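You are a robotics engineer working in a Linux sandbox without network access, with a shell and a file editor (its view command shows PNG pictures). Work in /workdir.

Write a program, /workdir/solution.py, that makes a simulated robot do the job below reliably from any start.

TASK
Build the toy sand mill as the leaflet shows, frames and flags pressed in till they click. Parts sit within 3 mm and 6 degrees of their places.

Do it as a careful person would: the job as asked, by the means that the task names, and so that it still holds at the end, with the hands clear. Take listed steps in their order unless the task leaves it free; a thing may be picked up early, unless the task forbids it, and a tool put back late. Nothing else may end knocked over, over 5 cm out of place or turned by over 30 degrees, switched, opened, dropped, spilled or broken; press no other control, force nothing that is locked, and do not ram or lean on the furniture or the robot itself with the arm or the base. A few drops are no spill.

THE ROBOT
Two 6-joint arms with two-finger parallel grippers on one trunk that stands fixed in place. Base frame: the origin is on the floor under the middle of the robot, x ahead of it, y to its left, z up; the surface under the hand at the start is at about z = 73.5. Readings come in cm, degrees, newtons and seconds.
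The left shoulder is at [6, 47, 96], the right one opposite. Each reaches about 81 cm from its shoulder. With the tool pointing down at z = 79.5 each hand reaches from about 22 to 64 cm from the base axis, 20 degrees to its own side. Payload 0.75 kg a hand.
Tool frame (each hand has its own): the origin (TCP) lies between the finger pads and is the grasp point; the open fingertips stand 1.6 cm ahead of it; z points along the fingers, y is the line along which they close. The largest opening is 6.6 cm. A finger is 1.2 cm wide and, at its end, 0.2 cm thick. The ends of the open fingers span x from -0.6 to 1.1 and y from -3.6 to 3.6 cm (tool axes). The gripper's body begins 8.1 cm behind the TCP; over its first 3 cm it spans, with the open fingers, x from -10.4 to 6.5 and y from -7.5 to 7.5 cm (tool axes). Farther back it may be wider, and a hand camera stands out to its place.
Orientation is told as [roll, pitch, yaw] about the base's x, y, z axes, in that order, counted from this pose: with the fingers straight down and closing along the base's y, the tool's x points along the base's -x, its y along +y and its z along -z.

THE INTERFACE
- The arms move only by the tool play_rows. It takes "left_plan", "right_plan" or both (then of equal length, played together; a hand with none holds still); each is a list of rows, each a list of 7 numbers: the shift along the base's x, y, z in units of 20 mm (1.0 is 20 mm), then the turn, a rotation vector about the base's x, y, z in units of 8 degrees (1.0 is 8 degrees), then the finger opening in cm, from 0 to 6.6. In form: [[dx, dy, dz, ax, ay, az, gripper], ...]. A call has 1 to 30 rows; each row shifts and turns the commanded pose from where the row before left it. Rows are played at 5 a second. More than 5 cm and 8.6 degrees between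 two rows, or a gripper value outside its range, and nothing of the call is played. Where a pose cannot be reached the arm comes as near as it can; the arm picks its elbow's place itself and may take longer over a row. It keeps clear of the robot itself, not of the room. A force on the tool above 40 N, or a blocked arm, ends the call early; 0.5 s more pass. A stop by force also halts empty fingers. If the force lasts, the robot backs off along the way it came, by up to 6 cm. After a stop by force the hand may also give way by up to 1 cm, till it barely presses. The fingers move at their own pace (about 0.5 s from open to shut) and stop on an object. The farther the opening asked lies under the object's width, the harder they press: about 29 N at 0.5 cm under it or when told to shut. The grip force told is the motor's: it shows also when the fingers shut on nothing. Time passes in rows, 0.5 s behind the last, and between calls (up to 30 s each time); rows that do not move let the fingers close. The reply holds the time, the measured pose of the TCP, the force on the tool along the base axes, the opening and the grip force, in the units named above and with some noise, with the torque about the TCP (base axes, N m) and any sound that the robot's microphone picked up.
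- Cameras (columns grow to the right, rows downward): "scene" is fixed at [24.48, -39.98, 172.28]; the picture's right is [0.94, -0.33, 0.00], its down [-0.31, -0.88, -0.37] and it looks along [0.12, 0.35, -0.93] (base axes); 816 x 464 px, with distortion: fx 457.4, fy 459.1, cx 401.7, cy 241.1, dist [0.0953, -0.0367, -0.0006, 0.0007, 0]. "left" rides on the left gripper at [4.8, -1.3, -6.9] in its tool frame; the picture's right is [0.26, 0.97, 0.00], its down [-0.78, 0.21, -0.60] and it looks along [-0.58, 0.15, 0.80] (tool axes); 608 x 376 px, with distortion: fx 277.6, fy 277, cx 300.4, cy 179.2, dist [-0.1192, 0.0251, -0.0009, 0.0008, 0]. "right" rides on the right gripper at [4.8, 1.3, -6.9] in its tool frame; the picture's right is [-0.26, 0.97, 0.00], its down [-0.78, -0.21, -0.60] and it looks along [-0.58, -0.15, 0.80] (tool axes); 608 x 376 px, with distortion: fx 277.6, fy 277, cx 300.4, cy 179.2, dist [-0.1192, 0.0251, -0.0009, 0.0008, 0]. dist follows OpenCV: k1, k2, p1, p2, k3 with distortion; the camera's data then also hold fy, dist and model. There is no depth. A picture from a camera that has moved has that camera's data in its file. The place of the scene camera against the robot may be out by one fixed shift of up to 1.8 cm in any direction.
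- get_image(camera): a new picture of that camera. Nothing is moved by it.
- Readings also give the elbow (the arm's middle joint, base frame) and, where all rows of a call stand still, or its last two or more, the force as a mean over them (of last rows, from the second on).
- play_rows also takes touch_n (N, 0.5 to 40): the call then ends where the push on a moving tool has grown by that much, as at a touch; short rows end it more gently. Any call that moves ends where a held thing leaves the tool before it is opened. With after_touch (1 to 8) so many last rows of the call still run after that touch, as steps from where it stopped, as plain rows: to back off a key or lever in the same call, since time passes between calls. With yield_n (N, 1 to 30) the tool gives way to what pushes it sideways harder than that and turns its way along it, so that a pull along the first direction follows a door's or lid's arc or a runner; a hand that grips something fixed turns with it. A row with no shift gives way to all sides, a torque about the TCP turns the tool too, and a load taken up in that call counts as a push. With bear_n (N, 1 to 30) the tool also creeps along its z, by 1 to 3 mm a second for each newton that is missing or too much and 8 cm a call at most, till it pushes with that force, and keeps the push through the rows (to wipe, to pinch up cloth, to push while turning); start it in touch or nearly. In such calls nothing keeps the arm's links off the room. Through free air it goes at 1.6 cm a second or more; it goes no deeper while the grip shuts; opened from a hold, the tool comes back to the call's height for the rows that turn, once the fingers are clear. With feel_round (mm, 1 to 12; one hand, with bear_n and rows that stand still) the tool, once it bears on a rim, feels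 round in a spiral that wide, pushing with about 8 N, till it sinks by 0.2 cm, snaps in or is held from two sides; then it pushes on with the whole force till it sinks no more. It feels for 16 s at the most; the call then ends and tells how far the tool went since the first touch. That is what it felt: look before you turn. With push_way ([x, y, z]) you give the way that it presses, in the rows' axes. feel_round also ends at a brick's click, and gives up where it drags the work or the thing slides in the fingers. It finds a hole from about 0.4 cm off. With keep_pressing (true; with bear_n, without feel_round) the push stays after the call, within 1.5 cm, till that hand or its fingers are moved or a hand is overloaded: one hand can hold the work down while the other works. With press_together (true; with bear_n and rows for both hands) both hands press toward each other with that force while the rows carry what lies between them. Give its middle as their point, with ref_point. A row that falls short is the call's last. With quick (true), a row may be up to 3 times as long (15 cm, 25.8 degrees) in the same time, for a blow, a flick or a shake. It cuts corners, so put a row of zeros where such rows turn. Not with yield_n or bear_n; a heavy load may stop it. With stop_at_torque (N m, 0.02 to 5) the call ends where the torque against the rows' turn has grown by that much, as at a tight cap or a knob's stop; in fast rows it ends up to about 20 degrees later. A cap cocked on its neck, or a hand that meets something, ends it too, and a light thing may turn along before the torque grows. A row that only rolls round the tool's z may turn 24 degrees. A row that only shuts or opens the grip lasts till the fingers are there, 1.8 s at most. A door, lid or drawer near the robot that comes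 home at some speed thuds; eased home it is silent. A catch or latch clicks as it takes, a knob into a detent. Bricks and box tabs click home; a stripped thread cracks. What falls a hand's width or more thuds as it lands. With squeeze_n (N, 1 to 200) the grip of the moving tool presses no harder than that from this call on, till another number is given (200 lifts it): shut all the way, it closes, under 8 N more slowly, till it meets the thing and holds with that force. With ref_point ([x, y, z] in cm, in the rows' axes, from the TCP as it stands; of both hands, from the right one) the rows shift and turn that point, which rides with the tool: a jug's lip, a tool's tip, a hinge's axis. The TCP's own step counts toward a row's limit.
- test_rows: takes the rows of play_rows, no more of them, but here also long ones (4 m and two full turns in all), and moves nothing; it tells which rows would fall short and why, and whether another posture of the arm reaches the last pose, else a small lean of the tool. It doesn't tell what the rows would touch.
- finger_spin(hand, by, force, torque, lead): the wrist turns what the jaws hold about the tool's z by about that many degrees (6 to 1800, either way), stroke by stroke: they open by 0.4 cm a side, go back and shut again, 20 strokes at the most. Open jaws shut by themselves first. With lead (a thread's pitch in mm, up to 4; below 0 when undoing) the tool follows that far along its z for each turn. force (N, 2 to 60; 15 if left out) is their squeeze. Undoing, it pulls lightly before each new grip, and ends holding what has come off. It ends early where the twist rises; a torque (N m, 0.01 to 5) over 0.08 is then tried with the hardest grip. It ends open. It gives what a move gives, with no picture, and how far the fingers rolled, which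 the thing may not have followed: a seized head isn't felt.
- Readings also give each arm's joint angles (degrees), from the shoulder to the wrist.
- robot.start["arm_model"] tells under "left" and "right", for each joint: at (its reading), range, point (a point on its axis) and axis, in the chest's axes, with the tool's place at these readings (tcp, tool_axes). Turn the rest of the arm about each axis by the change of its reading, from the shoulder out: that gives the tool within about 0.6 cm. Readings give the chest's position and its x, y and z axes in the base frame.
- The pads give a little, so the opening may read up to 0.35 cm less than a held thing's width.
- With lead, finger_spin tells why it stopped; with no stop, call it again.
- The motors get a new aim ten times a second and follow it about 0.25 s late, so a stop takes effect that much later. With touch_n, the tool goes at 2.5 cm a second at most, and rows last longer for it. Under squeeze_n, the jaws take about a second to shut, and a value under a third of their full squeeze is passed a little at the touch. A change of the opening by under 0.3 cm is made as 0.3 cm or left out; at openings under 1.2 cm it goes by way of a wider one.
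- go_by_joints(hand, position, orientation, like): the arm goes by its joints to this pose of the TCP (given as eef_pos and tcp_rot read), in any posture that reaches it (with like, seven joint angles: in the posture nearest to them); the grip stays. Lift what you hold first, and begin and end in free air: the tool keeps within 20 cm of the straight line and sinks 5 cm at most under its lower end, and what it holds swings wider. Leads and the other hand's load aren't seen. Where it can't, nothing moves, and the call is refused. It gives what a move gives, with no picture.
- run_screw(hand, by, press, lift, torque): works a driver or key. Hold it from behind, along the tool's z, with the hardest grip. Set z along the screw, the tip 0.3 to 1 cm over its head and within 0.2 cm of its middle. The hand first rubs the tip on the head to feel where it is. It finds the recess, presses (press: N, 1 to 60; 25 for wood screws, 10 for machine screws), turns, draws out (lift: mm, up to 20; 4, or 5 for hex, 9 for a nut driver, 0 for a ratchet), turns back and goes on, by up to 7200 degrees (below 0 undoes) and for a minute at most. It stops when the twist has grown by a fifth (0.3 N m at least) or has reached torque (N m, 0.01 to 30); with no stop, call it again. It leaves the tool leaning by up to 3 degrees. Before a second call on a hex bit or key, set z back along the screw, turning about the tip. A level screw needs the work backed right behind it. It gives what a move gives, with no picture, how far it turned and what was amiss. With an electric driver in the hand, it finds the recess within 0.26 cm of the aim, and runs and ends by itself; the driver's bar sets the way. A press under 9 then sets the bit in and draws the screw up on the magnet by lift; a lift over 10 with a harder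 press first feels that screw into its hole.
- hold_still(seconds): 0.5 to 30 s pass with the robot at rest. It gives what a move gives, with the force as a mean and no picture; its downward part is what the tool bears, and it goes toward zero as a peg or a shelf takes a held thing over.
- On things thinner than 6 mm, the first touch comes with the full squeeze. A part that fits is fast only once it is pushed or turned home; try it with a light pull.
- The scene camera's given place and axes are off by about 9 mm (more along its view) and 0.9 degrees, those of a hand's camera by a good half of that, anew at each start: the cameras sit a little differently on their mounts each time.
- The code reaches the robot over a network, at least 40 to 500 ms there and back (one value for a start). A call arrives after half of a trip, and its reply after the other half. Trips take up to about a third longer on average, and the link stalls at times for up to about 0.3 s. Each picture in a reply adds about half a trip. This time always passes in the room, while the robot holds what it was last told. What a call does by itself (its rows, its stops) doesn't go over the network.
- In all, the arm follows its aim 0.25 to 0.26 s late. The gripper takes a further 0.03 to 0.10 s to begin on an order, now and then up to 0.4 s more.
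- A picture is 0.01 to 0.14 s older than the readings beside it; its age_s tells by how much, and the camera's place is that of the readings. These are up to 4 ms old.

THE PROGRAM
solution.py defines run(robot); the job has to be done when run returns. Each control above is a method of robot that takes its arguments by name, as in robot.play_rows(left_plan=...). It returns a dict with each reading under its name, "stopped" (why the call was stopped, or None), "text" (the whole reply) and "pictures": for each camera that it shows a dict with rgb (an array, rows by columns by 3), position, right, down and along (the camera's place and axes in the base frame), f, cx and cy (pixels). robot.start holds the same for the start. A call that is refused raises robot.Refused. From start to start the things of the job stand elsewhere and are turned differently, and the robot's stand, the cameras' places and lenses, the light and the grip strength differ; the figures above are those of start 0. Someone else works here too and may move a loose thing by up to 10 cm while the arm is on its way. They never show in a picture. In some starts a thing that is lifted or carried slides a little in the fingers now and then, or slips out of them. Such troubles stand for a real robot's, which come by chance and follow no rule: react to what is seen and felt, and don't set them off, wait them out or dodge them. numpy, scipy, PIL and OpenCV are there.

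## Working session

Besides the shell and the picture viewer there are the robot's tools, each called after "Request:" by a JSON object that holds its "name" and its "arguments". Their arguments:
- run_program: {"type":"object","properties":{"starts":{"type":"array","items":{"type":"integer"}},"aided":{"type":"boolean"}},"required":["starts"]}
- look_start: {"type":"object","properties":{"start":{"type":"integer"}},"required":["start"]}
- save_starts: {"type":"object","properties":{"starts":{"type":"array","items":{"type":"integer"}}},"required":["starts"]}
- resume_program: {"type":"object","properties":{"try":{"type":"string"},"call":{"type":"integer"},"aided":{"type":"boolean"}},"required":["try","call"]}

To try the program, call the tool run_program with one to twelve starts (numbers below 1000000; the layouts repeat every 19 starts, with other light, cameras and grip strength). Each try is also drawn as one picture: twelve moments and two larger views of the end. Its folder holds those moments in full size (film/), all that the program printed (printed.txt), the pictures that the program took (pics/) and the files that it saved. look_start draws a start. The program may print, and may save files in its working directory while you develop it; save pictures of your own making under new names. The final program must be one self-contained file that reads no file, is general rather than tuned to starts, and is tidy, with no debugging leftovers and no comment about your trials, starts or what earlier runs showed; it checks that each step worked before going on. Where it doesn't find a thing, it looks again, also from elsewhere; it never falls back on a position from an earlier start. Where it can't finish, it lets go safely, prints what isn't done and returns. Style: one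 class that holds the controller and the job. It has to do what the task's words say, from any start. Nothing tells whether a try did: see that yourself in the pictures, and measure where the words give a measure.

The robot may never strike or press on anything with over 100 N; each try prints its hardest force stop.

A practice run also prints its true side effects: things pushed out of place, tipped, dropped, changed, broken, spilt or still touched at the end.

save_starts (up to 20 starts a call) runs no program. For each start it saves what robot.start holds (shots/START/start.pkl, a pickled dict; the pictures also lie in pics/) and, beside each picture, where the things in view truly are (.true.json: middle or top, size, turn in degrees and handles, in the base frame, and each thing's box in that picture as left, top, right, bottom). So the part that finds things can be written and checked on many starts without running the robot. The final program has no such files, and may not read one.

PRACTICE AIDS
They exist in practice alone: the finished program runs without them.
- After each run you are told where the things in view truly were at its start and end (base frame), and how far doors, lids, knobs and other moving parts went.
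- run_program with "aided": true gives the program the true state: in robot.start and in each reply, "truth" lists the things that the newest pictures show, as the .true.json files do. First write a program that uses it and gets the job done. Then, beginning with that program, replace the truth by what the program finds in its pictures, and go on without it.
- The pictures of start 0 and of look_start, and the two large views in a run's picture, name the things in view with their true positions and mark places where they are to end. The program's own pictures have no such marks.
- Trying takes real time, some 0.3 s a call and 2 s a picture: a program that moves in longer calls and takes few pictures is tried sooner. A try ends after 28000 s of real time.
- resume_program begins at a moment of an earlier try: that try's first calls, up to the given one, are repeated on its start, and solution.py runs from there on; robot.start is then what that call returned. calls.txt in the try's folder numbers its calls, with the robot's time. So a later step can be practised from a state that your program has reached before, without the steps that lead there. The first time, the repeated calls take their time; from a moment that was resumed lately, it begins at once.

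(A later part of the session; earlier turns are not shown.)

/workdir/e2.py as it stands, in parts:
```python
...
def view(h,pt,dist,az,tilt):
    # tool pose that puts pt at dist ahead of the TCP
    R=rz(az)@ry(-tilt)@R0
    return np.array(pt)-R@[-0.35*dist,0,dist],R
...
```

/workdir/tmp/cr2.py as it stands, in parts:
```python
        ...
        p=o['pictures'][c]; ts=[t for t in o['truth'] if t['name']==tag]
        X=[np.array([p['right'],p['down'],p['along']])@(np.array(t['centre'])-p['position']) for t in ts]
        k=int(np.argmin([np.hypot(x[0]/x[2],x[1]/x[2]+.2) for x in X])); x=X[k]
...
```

View /workdir/tmp/m.png

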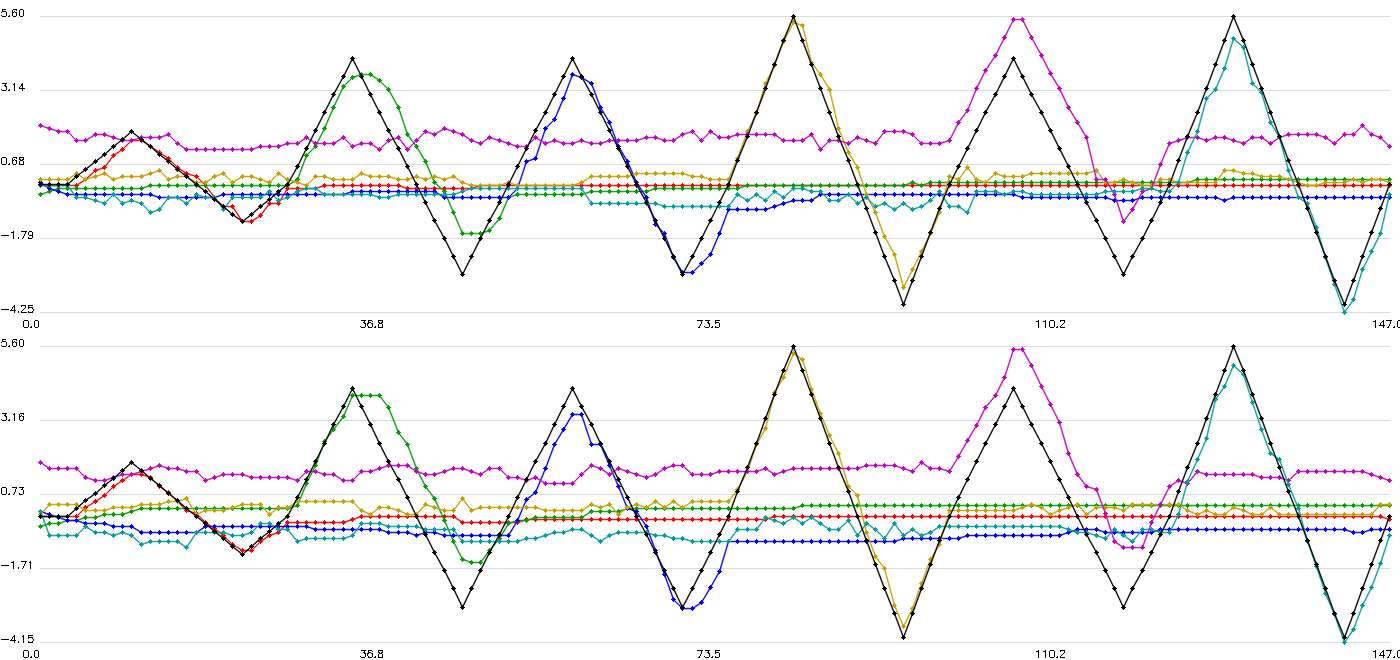

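```bash
cd /workdir; cat > tmp/a.py <<'E'
import pickle,numpy as np,cv2
H=np.zeros((2,200,720)); 
for s in range(19):
    d=pickle.load(open(f'shots/{s}/start.pkl','rb')); t=[]
    for c in ('left','right','scene'):
        im=cv2.GaussianBlur(d['pictures'][c]['rgb'].astype(np.float32),(0,0),0.8)/255
        hsv=cv2.cvtColor(im,cv2.COLOR_RGB2HSV)
        m=(hsv[...,1]<0.3); v=hsv[...,2]; m&=v>np.percentile(v[m],85)
        w=np.median(im[m],0); t.append((w*255).round().astype(int).tolist())
        if c=='scene': continue
        for k,I in enumerate((im,im/w*w.mean())):
            hsv=cv2.cvtColor(I.astype(np.float32),cv2.COLOR_RGB2HSV); g=cv2.morphologyEx(I,cv2.MORPH_GRADIENT,np.ones((3,3))).max(2)
            m=(hsv[...,2]>0.2)&(g<0.1)
            H[k]+=np.histogram2d(hsv[...,1][m],(hsv[...,0][m]+60)%360,bins=(200,720),range=((0,1),(0,360)))[0]
    print(s,t)
out=[]
for k in range(2):
    a=np.clip(np.log1p(H[k])/6,0,1); hh,ss=np.meshgrid((np.arange(720)/2-60)%360,np.arange(200)/200)
    im=(cv2.cvtColor(np.dstack([hh,ss*.7,a]).astype(np.float32),cv2.COLOR_HSV2BGR)*255).astype(np.uint8)
    im=cv2.resize(im,(1440,300))
    for x in range(-60,300,20): cv2.putText(im,str(x),((x+60)*4,295),0,0.4,(255,255,255)); cv2.line(im,((x+60)*4,0),((x+60)*4,300),(70,70,70))
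    for y in range(0,300,60): cv2.line(im,(0,y),(1440,y),(70,70,70))
    out.append(im)
cv2.imwrite('tmp/m.png',np.vstack(out))
E
python3 tmp/a.py
```

```text
0 [[151, 143, 131], [195, 187, 171], [188, 184, 171]]
1 [[189, 176, 157], [183, 175, 163], [180, 165, 148]]
2 [[184, 178, 163], [175, 178, 169], [148, 157, 145]]
3 [[211, 200, 177], [202, 190, 169], [170, 177, 156]]
4 [[228, 216, 195], [203, 199, 185], [208, 205, 192]]
5 [[222, 223, 211], [191, 190, 180], [201, 196, 184]]
6 [[231, 221, 211], [228, 226, 221], [195, 200, 190]]
7 [[198, 197, 189], [214, 211, 200], [201, 200, 182]]
8 [[214, 216, 210], [225, 219, 210], [182, 185, 171]]
9 [[193, 186, 171], [160, 156, 146], [163, 166, 150]]
10 [[222, 212, 196], [210, 209, 196], [187, 188, 172]]
11 [[201, 192, 174], [219, 214, 202], [211, 213, 205]]
12 [[205, 196, 184], [220, 207, 196], [177, 165, 150]]
13 [[234, 226, 202], [239, 244, 229], [190, 192, 179]]
14 [[192, 191, 179], [209, 208, 204], [190, 208, 199]]
15 [[189, 189, 182], [204, 199, 184], [171, 182, 173]]
16 [[192, 183, 166], [184, 180, 168], [192, 182, 167]]
17 [[190, 178, 160], [183, 189, 187], [174, 180, 163]]
18 [[234, 225, 203], [232, 218, 194], [178, 169, 151]]
```

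View /workdir/tmp/m.png

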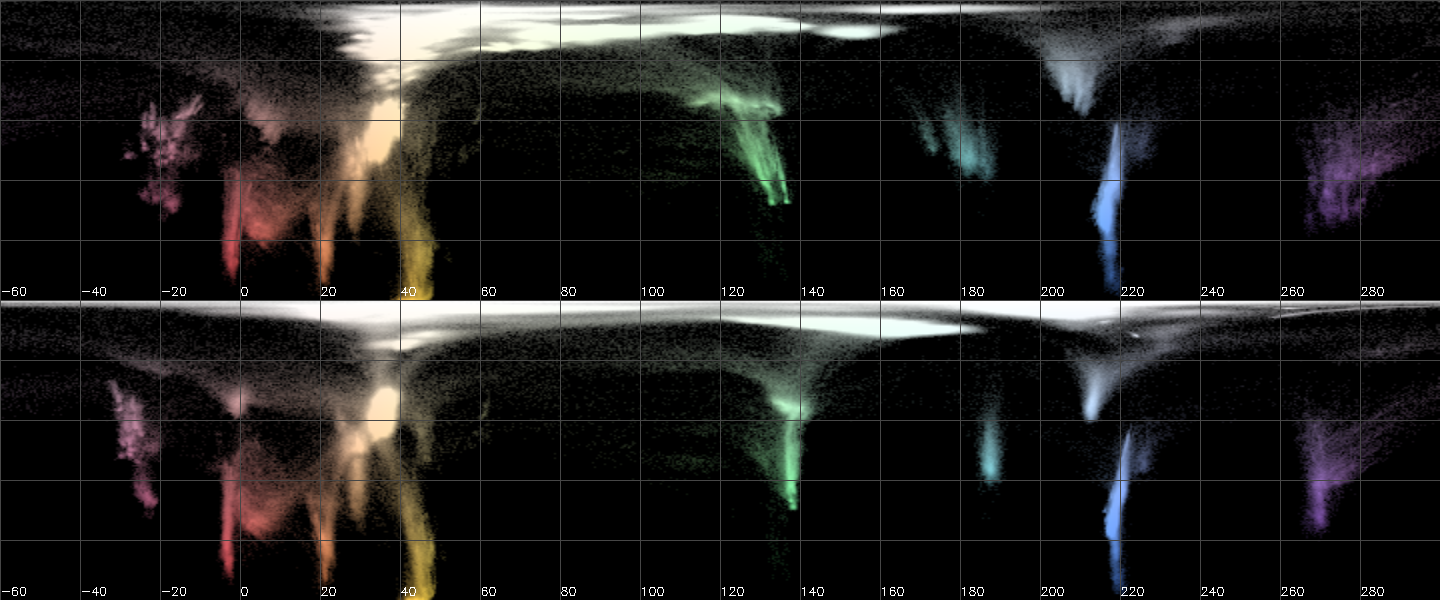

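```bash
cd /workdir; mkdir -p src; cat > src/a_geom.py <<'E'
"""Builds the toy sand mill with two arms, guided by the hand cameras.

Every part has a small mesh.  The meshes are fitted to the edges in the pictures, which tells
where a part lies against the fingers and where a held part hangs against the mill.
Lengths are in cm, angles in degrees, poses are 4 x 4 matrices.
"""
from types import SimpleNamespace

import cv2
import numpy as np
from scipy.spatial.transform import Rotation

# ------------------------------------------------------------------------------------- poses

X, Y, Z = np.eye(3)
norm = np.linalg.norm


def unit(v):
    return v / np.maximum(norm(v, axis=-1, keepdims=True), 1e-12)


def turn(vector):
    """Rotation matrix of a rotation vector."""
    return Rotation.from_rotvec(vector, degrees=True).as_matrix()


def turn_of(matrix):
    """Rotation vector of a rotation matrix or of a pose."""
    return Rotation.from_matrix(matrix[:3, :3]).as_rotvec(degrees=True)


def pose(position=(0, 0, 0), rotation=np.eye(3)):
    result = np.eye(4)
    result[:3, :3], result[:3, 3] = rotation, position
    return result


def inv(p):
    return pose(-p[:3, :3].T @ p[:3, 3], p[:3, :3].T)


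def apply(p, points):
    return np.asarray(points, float) @ p[:3, :3].T + p[:3, 3]


def moved(p, shift=(0, 0, 0), vector=(0, 0, 0)):
    """The pose shifted, and turned about its own origin, both in the outer axes."""
    return pose(p[:3, 3] + shift, turn(vector) @ p[:3, :3])


def offset(start, end):
    """Shift and rotation vector that `moved` needs to take one pose to another."""
    return np.r_[end[:3, 3] - start[:3, 3], turn_of(end[:3, :3] @ start[:3, :3].T)]


def angle(a, b):
    return np.degrees(np.arccos(np.clip(unit(a) @ unit(b), -1, 1)))


def swing(a, b):
    """Rotation vector of the least turn that takes direction a to direction b."""
    return unit(np.cross(a, b)) * angle(a, b)


def heading(v):
    return np.degrees(np.arctan2(v[1], v[0]))


def wrap(degrees):
    return (degrees + 180) % 360 - 180


E
cat > src/b_kin.py <<'E'
# -------------------------------------------------------------------------------------- arms

SIDE = {"left": -1, "right": 1}
OTHER = {"left": "right", "right": "left"}
SHOULDER = {hand: np.array([6.0, -47.0 * side, 96.0]) for hand, side in SIDE.items()}
UPPER_ARM, FOREARM, HAND = np.array([5.955, 0.0, 30.0]), 30.0, 19.975
JOINT_LOW = np.array([-170.0, -60.0, 17.0, -170.0, -100.0, -170.0])
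JOINT_HIGH = np.array([170.0, 68.0, 170.0, 170.0, 122.0, 170.0])
DOWN = np.diag([-1.0, 1.0, -1.0])


def chain(hand, q):
    """Tool pose at these joint angles, with a point on each joint's axis and the axes."""
    point, rotation = SHOULDER[hand], np.eye(3)
    points, axes = [], []
    roll = SIDE[hand] * Z
    links = (0 * Z, UPPER_ARM, FOREARM * Z, 0 * Z, 0 * Z, HAND * Z)
    for value, axis, link in zip(q, (roll, Y, Y, roll, Y, roll), links):
        points.append(point)
        axes.append(rotation @ axis)
        rotation = rotation @ turn(axis * value)
        point = point + rotation @ link
    return pose(point, rotation), np.array(points), np.array(axes)


def forward(hand, q):
    return chain(hand, q)[0]


def jacobian(hand, q, point):
    """Shift of a point that rides with the tool, and the tool's turn, per degree of each joint."""
    _, points, axes = chain(hand, q)
    return np.vstack([np.radians(np.cross(axes, point - points)).T, axes.T])


def inverse(hand, tool):
    """Joint angles for a tool pose, elbow up and wrist bent down; None if it is too far off."""
    wrist = tool[:3, 3] - HAND * tool[:3, 2] - SHOULDER[hand]
    span, upper = norm(wrist), norm(UPPER_ARM)
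    if not 10 < span < upper + FOREARM:
        return None
    crank = angle(UPPER_ARM, Z)
    lift = np.degrees(np.arccos((upper ** 2 + span ** 2 - FOREARM ** 2) / (2 * upper * span)))
    bend = np.degrees(np.arccos((span ** 2 - upper ** 2 - FOREARM ** 2) / (2 * upper * FOREARM)))
    waist, shoulder, elbow = heading(wrist), angle(wrist, Z) - lift - crank, bend + crank
    rest = (turn(Z * waist) @ turn(Y * (shoulder + elbow))).T @ tool[:3, :3]
    side = SIDE[hand]
    return np.array([side * waist, shoulder, elbow, side * heading(rest[:, 2]), angle(rest[:, 2], Z),
                     side * heading([-rest[2, 0], rest[2, 1]])])


E
cat > src/c_mesh.py <<'E'
# ------------------------------------------------------------------------------------ meshes
# A face is a list of loops: its outline, counter-clockwise from outside, and then its holes.


def circle(radius, z, x=0.0, count=28):
    a = np.arange(count) * 2 * np.pi / count
    radius *= 1 + (np.pi / count) ** 2 / 4
    return np.c_[x + radius * np.cos(a), radius * np.sin(a), np.full(count, z)]


def rectangle(half_x, half_y, z, x=0.0, y=0.0):
    return np.array([[x + i * half_x, y + j * half_y, z] for i, j in ((1, 1), (-1, 1), (-1, -1), (1, -1))])


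def rounded(half_x, half_y, radius, z):
    corners = rectangle(half_x - radius, half_y - radius, z)
    return np.array([corner + radius * np.array([np.cos(a), np.sin(a), 0])
                     for k, corner in enumerate(corners) for a in np.linspace(k, k + 1, 7) * np.pi / 2])


def loft(rings, bottom=True, top=True):
    """Skin over a stack of rings.  Rings that go downward make the wall of a hole."""
    faces = [[np.array([a[i - 1], a[i], b[i], b[i - 1]])] for a, b in zip(rings, rings[1:]) for i in range(len(a))]
    return faces + [[rings[0][::-1]]] * bottom + [[rings[-1]]] * top


def lathe(profile, count=28):
    return loft([circle(radius, z, count=count) for radius, z in profile])


def block(low, high, through=(), blind=()):
    """A block between two rings, with holes that are given as rings from the top down."""
    faces = loft([low, high], False, False)
    faces.append([high] + [hole[0][::-1] for hole in (*through, *blind)])
    faces.append([low[::-1]] + [hole[-1] for hole in through])
    for hole in through:
        faces += loft(hole, False, False)
    for hole in blind:
        faces += loft(hole, False, True)
    return faces


def plate(outline, half):
    return loft([np.c_[outline, np.full(len(outline), z)] for z in (-half, half)])


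def placed(faces, rotation):
    return [[loop @ rotation.T for loop in face] for face in faces]


def mesh(faces):
    """Signed triangles to test what is hidden, and edges with their two faces to find in pictures."""
    normals, anchors, triangles, owners, edges = [], [], [], [], {}
    for index, face in enumerate(faces):
        normals.append(unit(np.cross(face[0], np.roll(face[0], -1, 0)).sum(0)))
        anchors.append(face[0][0])
        for loop in face:
            triangles += [(loop[0], a, b) for a, b in zip(loop[1:], loop[2:])]
            owners += [index] * (len(loop) - 2)
            keys = [tuple(point) for point in np.round(loop, 6)]
            for i in range(len(loop)):
                edges.setdefault(frozenset((keys[i - 1], keys[i])), [loop[i - 1], loop[i], index, index])[3] = index
    normals, triangles = np.array(normals), np.array(triangles)
    start, end, first, second = (np.array(column) for column in zip(*edges.values()))
    low, high = triangles.min((0, 1)), triangles.max((0, 1))
    return SimpleNamespace(
        normals=normals, anchors=np.array(anchors), triangles=triangles, owners=np.array(owners),
        start=start, end=end, first=first, second=second, low=low, high=high, middle=(low + high) / 2,
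        sharp=(normals[first] * normals[second]).sum(1) < 0.8,
        convex=(np.cross(normals[first], normals[second]) * (end - start)).sum(1) > 0)


E
cat > shapes.py <<'E'
Z_TO_X=np.array([[0.,0,1],[1,0,0],[0,1,0]])
def basin(p):
    f=loft([rounded(8.5-p['i0'],6-p['i0'],p['r']-p['i0'],0),rounded(8.5-p['i1'],6-p['i1'],p['r']-p['i1'],p['z1']),rounded(8.5,6,p['r'],p['h']),rounded(8.5-p['w'],6-p['w'],p['r']-p['w'],p['h']),rounded(8.5-p['w']-.2,6-p['w']-.2,p['r']-p['w']-.2,p['fl']+.25),rounded(8.5-p['w']-.35,6-p['w']-.35,p['r']-p['w']-.35,p['fl']+.06),rounded(8.5-p['w']-.6,6-p['w']-.6,p['r']-p['w']-.6,p['fl'])])
    for s in (-1,1):
        x=s*p['sx']
        f+=block(rectangle(p['bx'],p['by'],p['fl'],x),rectangle(p['bx'],p['by'],1.6,x),blind=[[rectangle(p['hx'],p['hy'],1.6,x),rectangle(p['hx']-p['c'],p['hy']-p['c'],1.6-p['cz'],x),rectangle(p['hx']-p['c'],p['hy']-p['c'],p['hz'],x)]])
    f+=loft([circle(p['ro'],p['fl']),circle(p['ro'],p['rz']),circle(p['ri'],p['rz']),circle(p['ri'],p['fl']+.001)])
    return f
def frame(p):
    H=p['H']; top=H+p['ph']; y=p['py']; w=p['pw']; c=p['pc']
    half=[(p['tw'],0),(2.2,0),(2.2,H),(p['mw'],H),(p['sw'],H-p['md']),(p['sw'],p['sz'])][1:]
    o=half+[(-a,b) for a,b in half[::-1]]
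    f=placed(plate(np.array(o),.4),Z_TO_X)
    for s in (-1,1): f+=loft([rectangle(p['px'],w,H,0,s*y),rectangle(p['px'],w,top-p['pz'],0,s*y),rectangle(p['px']-c,w-c,top,0,s*y)])
    f+=loft([rectangle(p['tx']-p['tc'],p['tw']-p['tc'],-p['td']),rectangle(p['tx'],p['tw'],-p['td']+p['tz']),rectangle(p['tx'],p['tw'],0)])
    return f
def deck(p):
    c=p['c']; zz=1.2-p['cz']
    th=[[rectangle(p['a']+c,p['b']+c,1.2,x,y),rectangle(p['a'],p['b'],zz,x,y),rectangle(p['a'],p['b'],0,x,y)] for x in(-p['x'],p['x']) for y in (-p['y'],p['y'])]
    th.append([circle(p['r']+p['rc'],1.2,count=20),circle(p['r'],zz,count=20),circle(p['r'],0,count=20)])
    if 'fr' in p: bl=[[circle(p['fr']+c,1.2,x,12),circle(p['fr'],zz,x,12),circle(p['fr'],p['z'],x,12)] for x in(-p['fx'],p['fx'])]
    else: bl=[[rectangle(p['sa']+c,p['sb']+c,1.2,x),rectangle(p['sa'],p['sb'],zz,x),rectangle(p['sa'],p['sb'],p['z'],x)] for x in(-p['x'],p['x'])]
    return block(rectangle(5.6,2.6,0),rectangle(5.6,2.6,1.2),th,bl)
def cup(p): return lathe([(p['r0'],0),(2.1,1.8),(p['r1'],1.8),(p['r2'],p['z'])])
def wheel(p):
    f=lathe([(p['ra'],-4.9),(p['ra'],-p['hl']),(p['rh'],-p['hl']),(p['rh'],p['hl']),(p['ra'],p['hl']),(p['ra'],4.9)],14)
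    for s in (-1,1):
        a,b=sorted((s*p['w'],s*(p['w']-p['t']))); f+=lathe([(p['R'],a),(p['R'],b)])
    return placed(f,Z_TO_X)
def funnel(p):
    top=5.1-p['sl']
    return lathe([(p['rs0'],-p['sl']),(p['rs'],-p['sl']+.2),(p['rs'],0),(p['rc'],0),(p['rc'],p['ch']),(p['rn'],p['ch']),(p['rk'],p['kz']),(2.9,top),(2.9-p['t'],top),(p['rk']-p['t2'],p['kz2']),(p['rn']-p['t'],p['ch']+.1)])
def sieve(p):
    top=2.7-p['d']
    f=loft([circle(r,z) for r,z in [(p['r0'],-p['d']),(p['r1'],0),(2.9,0),(2.9,p['t']),(p['ri'],p['t']),(p['ri0'],-p['d']+.1)]])
    return f+lathe([(p['rk'],-p['d']+.1),(p['rk'],top-p['c']),(p['rk']-p['c'],top)],16)
def flag(p):
    top=8.5-p['pl']
    f=lathe([(p['rp']-.08,-p['pl']),(p['rp'],-p['pl']+.15),(p['rp'],0),(p['rc'],0),(p['rc'],p['ch']),(p['r'],p['ch']),(p['r'],top)],14)
    return f+placed(plate(np.array([(p['r'],p['z0']),(p['x'],p['z1']),(p['r'],p['z2'])]),p['t']),turn([90,0,0]))
FR=dict(ph=.8,py=1.75,pw=.35,px=.35,pc=.1,pz=.2,tw=.85,td=.9,tx=.35,tc=.1,tz=.2,mw=.8,md=.6,sw=.4)
DK=dict(c=.12,cz=.15,a=.4,b=.4,x=4.2,y=1.75,r=.9,rc=.12,z=.2)
SH={'basin':(basin,dict(i0=.5,i1=.15,z1=.4,r=2.,h=1.2,w=.25,fl=.3,sx=4.2,bx=1.1,by=2.5,hx=.52,hy=1.05,c=.12,cz=.15,hz=.6,ro=2.25,ri=2.05,rz=.9),'blue'),
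'red frame':(frame,dict(FR,H=8.1,sz=4.5),'red'),'orange frame':(frame,dict(FR,H=5.9,sz=2.9),'orange'),
'green deck':(deck,dict(DK,sa=.4,sb=.92),'green'),'white deck':(deck,dict(DK,fr=.33,fx=4.2),'white'),
'cup':(cup,dict(r0=1.9,r1=1.88,r2=1.7,z=.25),'pink'),
'yellow wheel':(wheel,dict(ra=.27,rh=.6,hl=3.6,w=1.3,t=.15,R=3.),'yellow'),'purple wheel':(wheel,dict(ra=.27,rh=.6,hl=3.6,w=1.3,t=.15,R=2.3),'purple'),
'funnel':(funnel,dict(sl=1.1,rs0=.7,rs=.8,rc=1.35,ch=.3,rn=1.,rk=2.8,kz=2.8,kz2=2.85,t=.2,t2=.2),'red'),
'sieve':(sieve,dict(d=.6,r0=2.4,r1=2.55,t=.25,ri=2.2,ri0=2.15,rk=.55,c=.08),'yellow'),
'flag':(flag,dict(pl=.9,rp=.28,rc=.65,ch=.3,r=.3,z0=5.6,z1=6.6,z2=7.5,x=2.55,t=.05),'green')}
NAMES={'blue mill basin':'basin','pink catch cup':'cup','large yellow wheel':'yellow wheel','small purple wheel':'purple wheel','green mill deck':'green deck','white mill deck':'white deck','red mill funnel':'funnel','yellow mill sieve':'sieve','tall red frame':'red frame','short orange frame':'orange frame','green flag':'flag'}
E
cat > src/e_vision.py <<'E'
# ------------------------------------------------------------------------------------ vision

# Hue, its tolerance and the least saturation of each plastic, after white balance.
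HUES = {"pink": (333, 14, 0.22), "red": (358, 11, 0.40), "orange": (19, 6.5, 0.52), "yellow": (48, 8.5, 0.52),
        "green": (137, 16, 0.27), "blue": (219, 14, 0.38), "purple": (272, 22, 0.28)}


def soft(value, width):
    return np.clip(0.5 + value / width, 0, 1)


def white_of(rgb):
    """Colour of the brightest neutral surfaces in a picture."""
    pixels = cv2.blur(rgb, (3, 3))[::2, ::2].reshape(-1, 3).astype(np.float32)
    pixels = pixels[pixels.min(1) > 0.72 * pixels.max(1)]
    pixels = pixels[pixels.max(1) < 253]
    return np.median(pixels[pixels[:, 0] >= np.percentile(pixels[:, 0], 88)], 0)


def make_view(picture, white, camera_pose):
    """A white-balanced picture with its lens and its pose."""
    image = picture["rgb"].astype(np.float32) / white.astype(np.float32)
    hsv = cv2.cvtColor(cv2.GaussianBlur(image, (0, 0), 0.7), cv2.COLOR_RGB2HSV)
    dark = soft(0.38 - hsv[..., 2], 0.08) * soft(0.10 - hsv[..., 1] * hsv[..., 2], 0.03)
    return SimpleNamespace(
        image=image, hsv=hsv, dark=dark, masks={}, blocked=np.zeros(dark.shape, np.float32),
        pose=camera_pose, prior=camera_pose, stiffness=None, size=np.array(dark.shape[::-1]),
        focal=np.array([picture["f"], picture.get("fy", picture["f"])]),
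        centre=np.array([picture["cx"], picture["cy"]]), lens=np.array(picture.get("dist", np.zeros(5)), float))


def colour_mask(view, colour):
    """How much each pixel looks like this plastic, from 0 to 1."""
    if colour not in view.masks:
        hue, saturation, value = cv2.split(view.hsv)
        if colour == "white":
            greenish = cv2.GaussianBlur(view.image[..., 1] - view.image[..., 0], (0, 0), 1.0) / (value + 0.02)
            mask = soft(0.17 - saturation, 0.08) * soft(value - 0.45, 0.15) * soft(0.06 - greenish, 0.04)
        else:
            middle, tolerance, least = HUES[colour]
            mask = (soft(tolerance - np.abs(wrap(hue - middle)), 3) * soft(saturation - least, 0.12)
                    * soft(saturation * value - 0.09, 0.04))
        view.masks[colour] = mask.astype(np.float32)
    return view.masks[colour]


def project(view, points):
    """Pixels of points that are given in the camera's own axes."""
    xy = np.clip(points[..., :2] / np.maximum(points[..., 2:], 0.1), -3, 3)
    x, y = xy[..., 0], xy[..., 1]
    k1, k2, p1, p2, k3 = view.lens
    r2 = x * x + y * y
    gain = np.maximum(1 + r2 * (k1 + r2 * (k2 + r2 * k3)), 0.6)
    bent = np.stack([x * gain + 2 * p1 * x * y + p2 * (r2 + 2 * x * x),
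                     y * gain + 2 * p2 * x * y + p1 * (r2 + 2 * y * y)], -1)
    return bent * view.focal + view.centre


def pixels_of(view, points):
    return project(view, apply(inv(view.pose), points))


def on_level(view, pixels, z):
    """Points at height z that these pixels show."""
    matrix = np.array([[view.focal[0], 0, view.centre[0]], [0, view.focal[1], view.centre[1]], [0, 0, 1]])
    xy = cv2.undistortPoints(np.asarray(pixels, float).reshape(-1, 1, 2), matrix, view.lens)[:, 0]
    rays = np.c_[xy, np.ones(len(xy))] @ view.pose[:3, :3].T
    return view.pose[:3, 3] + rays * ((z - view.pose[2, 3]) / np.minimum(rays[:, 2:], -0.02))


def sample(image, pixels):
    """Values of an image at an array of pixels that has two or three axes."""
    grid = np.ascontiguousarray(pixels if pixels.ndim == 3 else pixels[None], np.float32)
    if not grid.size:
        return np.zeros(pixels.shape[:-1] + image.shape[2:], np.float32)
    values = cv2.remap(image, grid, None, cv2.INTER_LINEAR, borderMode=cv2.BORDER_REPLICATE)
    return values if pixels.ndim == 3 else values[0]


def in_picture(view, pixels, margin=4):
    return ((pixels > margin) & (pixels < view.size - 1 - margin)).all(-1)


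def screen_of(shape, relative):
    """The faces of a mesh that are turned to the camera, made ready for `behind`."""
    front = ((inv(relative)[:3, 3] - shape.anchors) * shape.normals).sum(1) > 0
    corners = apply(relative, shape.triangles[front[shape.owners]])
    sides = np.cross(np.roll(corners, -1, 1), np.roll(corners, -2, 1))
    volume = (sides[:, 0] * corners[:, 0]).sum(1)
    keep = np.abs(volume) > 1e-6
    flat = (corners[..., :2] / np.maximum(corners[..., 2:], 0.1)).reshape(-1, 2)
    return SimpleNamespace(
        front=front, low=flat.min(0, initial=9), high=flat.max(0, initial=-9),
        signs=-np.sign(volume[keep]).astype(np.float32),
        sides=(sides[keep] / volume[keep, None, None]).transpose(1, 0, 2).astype(np.float32))


def behind(screen, points):
    """Which of these points, in the camera's axes, the screen hides."""
    flat = points[:, :2] / np.maximum(points[:, 2:], 0.1)
    near = np.flatnonzero(((flat > screen.low) & (flat < screen.high)).all(1))
    hidden = np.zeros(len(points), bool)
    a, b, c = screen.sides @ points[near].T.astype(np.float32)
    hidden[near] = screen.signs @ ((a > 0) & (b > 0) & (c > 0) & (a + b + c > 1.003)) > 0.5
    return hidden


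def visible_edges(view, parts, spacing=4.0):
    """For each part, points on the edges that the camera sees, in the part's own axes."""
    relatives = [inv(view.pose) @ part.pose for part in parts]
    screens = [screen_of(part.kind.mesh, relative) for part, relative in zip(parts, relatives)]
    cores = [screen_of(part.kind.core, relative) for part, relative in zip(parts, relatives) if part.kind.core]
    found = []
    for part, relative, screen in zip(parts, relatives, screens):
        shape = part.kind.mesh
        first, second = screen.front[shape.first], screen.front[shape.second]
        edges = np.flatnonzero((first != second) & shape.convex | first & second & shape.sharp)
        start = np.where(first[edges, None], shape.start[edges], shape.end[edges])
        run = np.where(first[edges, None], shape.end[edges], shape.start[edges]) - start
        ends = project(view, apply(relative, np.array([start, start + run])))
        length = np.minimum(norm(ends[1] - ends[0], axis=1), 600) + 1e-9
        total = np.cumsum(length)
        marks = np.arange(spacing / 2, length.sum() - 1e-6, spacing)
        index = np.searchsorted(total, marks)
        points = start[index] + run[index] * (1 - (total[index] - marks) / length[index])[:, None]
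        along, rim = unit(run[index]), (first != second)[edges][index]
        seen = apply(relative, points)
        pixels = project(view, seen)
        keep = np.flatnonzero((seen[:, 2] > 2) & in_picture(view, pixels) & (sample(view.blocked, pixels) < 0.5))
        for other in screens + cores:
            keep = keep[~behind(other, seen[keep])]
        points, along, rim, seen = points[keep], along[keep], rim[keep], seen[keep]
        beside = 30 * (seen + unit(np.cross(seen, along @ relative[:3, :3].T)) * seen[:, 2:] * 2.5 / view.focal[0])
        outline = rim.copy()
        for other, cover in zip(parts, screens):
            if other.kind.colour == part.kind.colour:
                outline[outline] = ~behind(cover, beside[outline])
        if part.kind.core:
            outline[outline] = ~behind(screen_of(part.kind.core, relative), beside[outline])
        found.append(SimpleNamespace(part=part, points=points, along=along, rim=rim, outline=outline))
    return found


def edge_pixels(view, part_pose, points, along):
    """Pixels of edge points and the edges' outward normals in the picture."""
    relative = inv(view.pose) @ part_pose
    pixels = project(view, apply(relative, points))
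    tangent = unit(project(view, apply(relative, points + 0.01 * along)) - pixels)
    return pixels, np.c_[-tangent[:, 1], tangent[:, 0]]


def best_peak(response, steps, reach):
    """Place and height of each row's best local maximum, nearer ones preferred."""
    left, middle, right = response[:, :-2], response[:, 1:-1], response[:, 2:]
    steps = steps[1:-1]
    merit = np.where((middle >= left) & (middle > right), middle, 0) * np.exp(-0.7 * (steps / reach) ** 2)
    rows, best = np.arange(len(merit)), merit.argmax(1)
    a, b, c = left[rows, best], middle[rows, best], right[rows, best]
    fraction = np.clip(0.5 * (a - c) / np.minimum(a - 2 * b + c, -1e-9), -0.5, 0.5)
    return steps[best] + fraction * (steps[1] - steps[0]), np.where(merit[rows, best] > 0, b, 0)


def colour_steps(view, colour, pixels, normals, reach):
    """Distance along each normal to where the part's colour ends, with a weight."""
    steps = np.arange(-reach - 3.0, reach + 4.0)
    line = pixels[:, None] + normals[:, None] * steps[:, None]
    mask = sample(colour_mask(view, colour), line)
    beyond = np.maximum(mask, sample(view.blocked, line))
    response = 0.6 * (mask[:, 1:-3] - beyond[:, 3:-1]) + 0.4 * (mask[:, :-4] - beyond[:, 4:])
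    distance, height = best_peak(response, steps[2:-2], reach)
    return distance, soft(height - 0.4, 0.4)


def sharp_steps(view, colour, pixels, normals, rim, reach):
    """Distance along each normal to the nearest clear edge on the part's colour, with a weight."""
    steps = np.arange(-reach - 1.0, reach + 1.1, 0.5)
    line = pixels[:, None] + normals[:, None] * steps[:, None]
    tangents = np.c_[normals[:, 1], -normals[:, 0]][:, None]
    colours = sum(sample(view.image, line + k * tangents) for k in (-1.2, 0, 1.2)) / 3
    colours = cv2.GaussianBlur(colours, (5, 1), 0.9, borderType=cv2.BORDER_REPLICATE)
    distance, height = best_peak(norm(colours[:, 2:] - colours[:, :-2], axis=2), steps[1:-1], reach)
    mask = colour_mask(view, colour)
    inner, outer = (pixels + normals * (distance[:, None] + k) for k in (-2.0, 2.0))
    belongs = np.maximum(sample(mask, inner), sample(mask, outer) * ~rim)
    return distance, soft(belongs - 0.35, 0.4) * soft(height - 0.055, 0.07) * np.where(rim, 1.0, 0.6)


def stiffness(shift, rotation):
    """Weight of a prior with these spreads in cm and degrees, each one number or three."""
    return np.diag(1 / np.r_[np.broadcast_to(shift, 3), np.broadcast_to(rotation, 3)] ** 2)


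def measure(view, edges, reach):
    """Where the picture shows the edges of one part, as pixels with normals and weights."""
    part = edges.part
    coarse = reach > 4
    pick = edges.outline if coarse and part.kind.colour != "white" else np.ones(len(edges.points), bool)
    points = edges.points[pick]
    if not len(points):
        return None
    pixels, normals = edge_pixels(view, part.pose, points, edges.along[pick])
    if coarse and part.kind.colour != "white":
        distance, weight = colour_steps(view, part.kind.colour, pixels, normals, reach)
    else:
        distance, weight = sharp_steps(view, part.kind.colour, pixels, normals, edges.rim[pick], reach)
    return SimpleNamespace(view=view, part=part, points=points, normals=normals, weight=weight, error=distance,
                           outline=edges.outline[pick], target=pixels + normals * distance[:, None])


def adjust(free, matches, scale):
    """One robust Gauss-Newton step for the free poses.  Returns their information matrix."""
    slot = {id(thing): slice(6 * k, 6 * k + 6) for k, thing in enumerate(free)}
    matrix, vector = np.zeros((6 * len(free), 6 * len(free))), np.zeros(6 * len(free))
    for thing in free:
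        matrix[slot[id(thing)], slot[id(thing)]] = thing.stiffness
        vector[slot[id(thing)]] = thing.stiffness @ offset(thing.pose, thing.prior)
    for match in matches:
        world = apply(match.part.pose, match.points)
        pixels = pixels_of(match.view, world[None] + np.vstack([0 * Z, 0.01 * np.eye(3)])[:, None])
        slope = ((pixels[1:] - pixels[0]) * match.normals).sum(2).T / 0.01
        match.error = ((match.target - pixels[0]) * match.normals).sum(1)
        weight = match.weight / (1 + (match.error / scale) ** 2) ** 2 / scale ** 2
        blocks = [(slot[id(thing)], sign * np.c_[slope, np.radians(np.cross(world - thing.pose[:3, 3], slope))])
                  for thing, sign in ((match.part, 1), (match.view, -1)) if id(thing) in slot]
        for rows, a in blocks:
            vector[rows] += a.T @ (weight * match.error)
            for columns, b in blocks:
                matrix[rows, columns] += a.T @ (weight[:, None] * b)
    step = np.linalg.solve(matrix, vector)
    for thing in free:
        thing.pose = moved(thing.pose, *step[slot[id(thing)]].reshape(2, 3))
    return matrix


def fit(views, parts, reaches=(12, 7, 4, 2.5, 2), spacing=4.0):
    """Moves the views and parts that have a stiffness till the meshes' edges lie on the pictures'.

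    Leaves in each view and part `support`, the count of its outline points that were found,
    and `score`, their share; the free ones also get `spread`, the covariance of their pose.
    """
    free = [thing for thing in (*views, *parts) if thing.stiffness is not None]
    for reach in reaches:
        matches = [measure(view, edges, reach) for view in views for edges in visible_edges(view, parts, spacing)]
        matches = [match for match in matches if match]
        for factor in (1.0, 0.7, 0.55):
            matrix = adjust(free, matches, reach * factor)
    spread = np.linalg.inv(matrix)
    for k, thing in enumerate(free):
        thing.spread = spread[6 * k:6 * k + 6, 6 * k:6 * k + 6]
    for thing in (*views, *parts):
        own = [match for match in matches if match.view is thing or match.part is thing]
        thing.support = sum(int((m.outline & (m.weight > 0.3) & (np.abs(m.error) < 1.2)).sum()) for m in own)
        thing.score = thing.support / max(sum(int(m.outline.sum()) for m in own), 1)
    return matches


def best_shift(view, edge_sets, reach):
    """The shift in pixels that lays the outlines best on their colours, and how well (up to 1)."""
    steps = np.arange(-reach, reach + 1, 2.0)
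    shifts = np.stack(np.meshgrid(steps, steps), -1).reshape(-1, 1, 2)
    merit, count = np.zeros(len(shifts)), 0
    for edges in edge_sets:
        pick = edges.outline
        pixels, normals = edge_pixels(view, edges.part.pose, edges.points[pick], edges.along[pick])
        mask = colour_mask(view, edges.part.kind.colour)
        merit += (sample(mask, shifts + pixels - 3 * normals) - sample(mask, shifts + pixels + 3 * normals)).sum(1)
        count += len(pixels)
    merit *= 1 - 0.15 * (norm(shifts[:, 0], axis=1) / max(reach, 1)) ** 2
    return shifts[merit.argmax(), 0], merit.max() / max(count, 15)


E
cat > dev.py <<'E'
import glob,pickle,json,sys,time,os
for _f in ('a_geom','b_kin','c_mesh','e_vision'): exec(open(f'/workdir/src/{_f}.py').read())
np.set_printoptions(suppress=True,precision=2,linewidth=170)
NS=SimpleNamespace
def cam_pose(p):
    R=np.array([p['right'],p['down'],p['along']]).T; U,_,V=np.linalg.svd(R); return pose(p['position'],U@V)
def draw(view,parts,size=380,focus=None,matches=None,label='',pad=12):
    E=visible_edges(view,parts,2.0)
    P=[pixels_of(view,apply(e.part.pose,e.points)) for e in E]
    F=np.vstack([p for p,e in zip(P,E) if focus is None or any(e.part is f for f in focus)]+[np.zeros((0,2))])
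    if not len(F): F=np.array([[0,0],view.size])
    c=(F.min(0)+F.max(0))/2; h=(F.max(0)-F.min(0)).max()/2+pad; s=-size/2/h
    if view.size[0]>700: s=-s
    im=(np.clip(view.image[...,::-1]*.85,0,1)**.8*255).astype(np.uint8)
    im=cv2.warpAffine(im,np.array([[s,0,size/2-c[0]*s],[0,s,size/2-c[1]*s]]),(size,size),flags=cv2.INTER_CUBIC)
    for p,e in zip(P,E):
        for q,o in zip((p-c)*s+size/2,e.outline):
            cv2.circle(im,(int(q[0]*8),int(q[1]*8)),5,(255,255,0) if o else ((255,255,255) if e.part.kind.colour!='white' else (0,0,255)),-1,cv2.LINE_AA,3)
    cv2.putText(im,label,(4,14),0,0.45,(0,0,0),3); cv2.putText(im,label,(4,14),0,0.45,(0,255,255),1)
    return im
def sheet(ims,cols,name='/workdir/tmp/m.png'):
    ims=list(ims)
    while len(ims)%cols: ims.append(ims[0]*0)
    cv2.imwrite(name,np.vstack([np.hstack(ims[i:i+cols]) for i in range(0,len(ims),cols)]))
E
cat > tmp/init.py <<'E'
import sys; sys.path.insert(0,'/workdir')
from dev import *
exec(open('shapes.py').read())
def kind(n,p=None):
    f,p0,c=SH[n]; p=p or p0
    core=mesh(placed(lathe([(p['R']-.1,-p['w']+p['t']),(p['R']-.1,p['w']-p['t'])]),Z_TO_X)) if 'wheel' in n else None
    return NS(mesh=mesh(f(p)),colour=c,core=core,name=n)
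if __name__=='__main__':
  L=pickle.load(open('runs/005_start14/log.pkl','rb'))
  st=pickle.load(open('shots/14/start.pkl','rb')); W={c:white_of(st['pictures'][c]['rgb']) for c in SIDE}; print(W)
  K={n:kind(n) for n in SH}; out=[]; ims=[]
  for i,(tag,c,o,last,cmd) in enumerate(L):
    if tag not in NAMES: continue
    t0=time.time()
    v=make_view(o['pictures'][c],W[c],cam_pose(o['pictures'][c])); v.blocked=cv2.dilate(cv2.morphologyEx((v.dark>.5).astype(np.float32),cv2.MORPH_OPEN,np.ones((9,9))),np.ones((9,9)))
    ts=[t for t in o['truth'] if t['name']==tag]
    t=min(ts,key=lambda t:norm(pixels_of(v,np.array(t['centre']))-[300,130])); k=K[NAMES[tag]]
    Rs=[turn(Z*t['yaw'])]
    if 'flag' in tag: Rs=[turn(Z*t['yaw'])@turn(X*s*t['tilt']) for s in (1,-1)]
    elif t['tilt'] and 'wheel' not in tag: Rs=[turn(Z*a)@turn(X*t['tilt']) for a in range(0,360,15)]
    best=None
    for R in Rs:
        p=NS(kind=k,pose=pose(np.array(t['centre'])-R@k.mesh.middle,R),stiffness=None)
        sh,m=best_shift(v,visible_edges(v,[p]),36)
        if best is None or m>best[0]: best=(m,sh,p)
    m,sh,p=best
    d=apply(inv(v.pose),p.pose[:3,3])[2]
    v.pose=v.pose@pose(np.r_[-sh/v.focal*d,0]); v.stiffness=stiffness(1.,3.)
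    fit([v],[p],(12,7,5,4,2.5,2,2))
    out.append((i,k.name,c,p.pose,v.pose,v.score))
    if i%3==0: print(i,k.name,'%.2f'%m,sh,'%.2f'%v.score,v.support,offset(np.eye(4),inv(v.prior)@v.pose),'%.2fs'%(time.time()-t0))
    if i in (1,8,14,23,30,39,42,53,55,64,77,81): ims.append(draw(v,[p],label=str(i)))
  pickle.dump(out,open('tmp/init.pkl','wb')); sheet(ims,4)
E
python3 tmp/init.py
```

```text
{'left': array([199., 198., 185.], dtype=float32), 'right': array([211., 211., 206.], dtype=float32)}
0 orange frame 0.73 [4. 0.] 0.77 61 [ 0.25  0.82 -0.11  2.24 -2.07  2.76] 0.08s
3 orange frame 0.77 [ -8. -12.] 0.97 62 [-0.03  0.86  0.15  0.23  0.79  5.04] 0.04s
6 orange frame 0.85 [ 16. -18.] 0.89 70 [ 0.17  0.51  0.36 -1.79 -4.22  1.76] 0.05s
9 red frame 0.41 [ 0. 26.] 0.44 37 [-0.61 -0.65  0.2   1.91  0.97  4.41] 0.08s
12 red frame 0.74 [  4. -22.] 0.83 70 [-0.14  0.59  0.06 -3.02 -1.33  3.66] 0.12s
15 white deck 0.48 [10. -2.] 0.57 71 [-0.17  1.02  0.34  2.71 -2.81  5.14] 0.09s
18 white deck 0.37 [  0. -12.] 0.71 82 [ 0.01  0.79  0.32 -1.03 -2.2   5.86] 0.09s
21 green deck 0.43 [8. 2.] 0.70 111 [ 0.37  0.99  0.09  3.35 -3.57  4.54] 0.07s
24 green deck 0.40 [-14. -14.] 0.74 119 [ 0.43  1.26  0.34  1.6  -0.26  6.04] 0.07s
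27 green deck 0.36 [ 22. -22.] 0.60 108 [ 0.1   0.95  0.41 -0.85 -5.12  3.12] 0.06s
30 cup 0.65 [ 6. -2.] 0.53 30 [-0.41  0.86 -0.87  1.59  0.42  1.22] 0.06s
33 cup 0.83 [  0. -26.] 0.93 43 [-0.34  0.56  0.55 -3.16  0.59  1.42] 0.09s
36 basin 0.64 [20.  0.] 1.00 112 [-0.82  0.33  0.67  0.44 -0.89 -2.36] 0.10s
39 basin 0.58 [ 6. 10.] 0.90 117 [-1.    0.09  0.51  1.87  1.38 -0.59] 0.20s
42 yellow wheel 0.59 [20. -6.] 0.75 83 [-1.    0.23  0.6  -0.25 -0.09 -1.81] 0.06s
45 yellow wheel 0.65 [12.  6.] 0.83 83 [-0.44 -0.09  0.3   0.73 -0.14 -1.84] 0.04s
48 purple wheel 0.71 [18. -8.] 0.79 73 [-0.43 -0.23  0.5  -2.2  -1.75 -1.94] 0.06s
51 purple wheel 0.76 [22.  2.] 0.74 72 [-1.01 -0.07  0.17 -0.15 -1.04 -1.35] 0.05s
54 purple wheel 0.88 [6. 0.] 0.72 49 [-0.21 -0.04  0.21 -0.1  -0.71 -0.02] 0.05s
57 funnel 0.95 [12.  6.] 0.94 73 [-0.16 -0.34  0.44  0.31 -1.89  0.66] 0.21s
60 funnel 0.97 [8. 2.] 0.76 53 [-0.04 -0.2   0.35 -0.04 -1.67  1.11] 0.22s
63 sieve 0.79 [18. -4.] 0.87 53 [-0.73 -1.8   0.35 -6.34 -1.14  4.27] 0.17s
66 sieve 0.79 [10.  2.] 0.90 61 [ 0.45 -1.41  0.36 -4.24 -3.18 -3.4 ] 0.17s
69 flag 0.81 [18. -8.] 0.92 79 [-1.01  0.03  0.06 -1.42  0.19 -1.34] 0.04s
72 flag 0.77 [20.  2.] 0.84 66 [-0.41  0.14  0.08  0.57 -2.41 -2.5 ] 0.04s
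75 flag 0.93 [8. 0.] 0.90 89 [-0.59 -0.37  0.2  -1.26  0.32 -0.29] 0.05s
78 flag 0.72 [12.  6.] 0.81 62 [-0.58  0.03 -0.03  1.37  0.21 -3.18] 0.12s
81 flag 0.93 [8. 6.] 0.75 62 [ 0.12  0.2  -0.1   1.62 -1.94 -1.04] 0.05s
```

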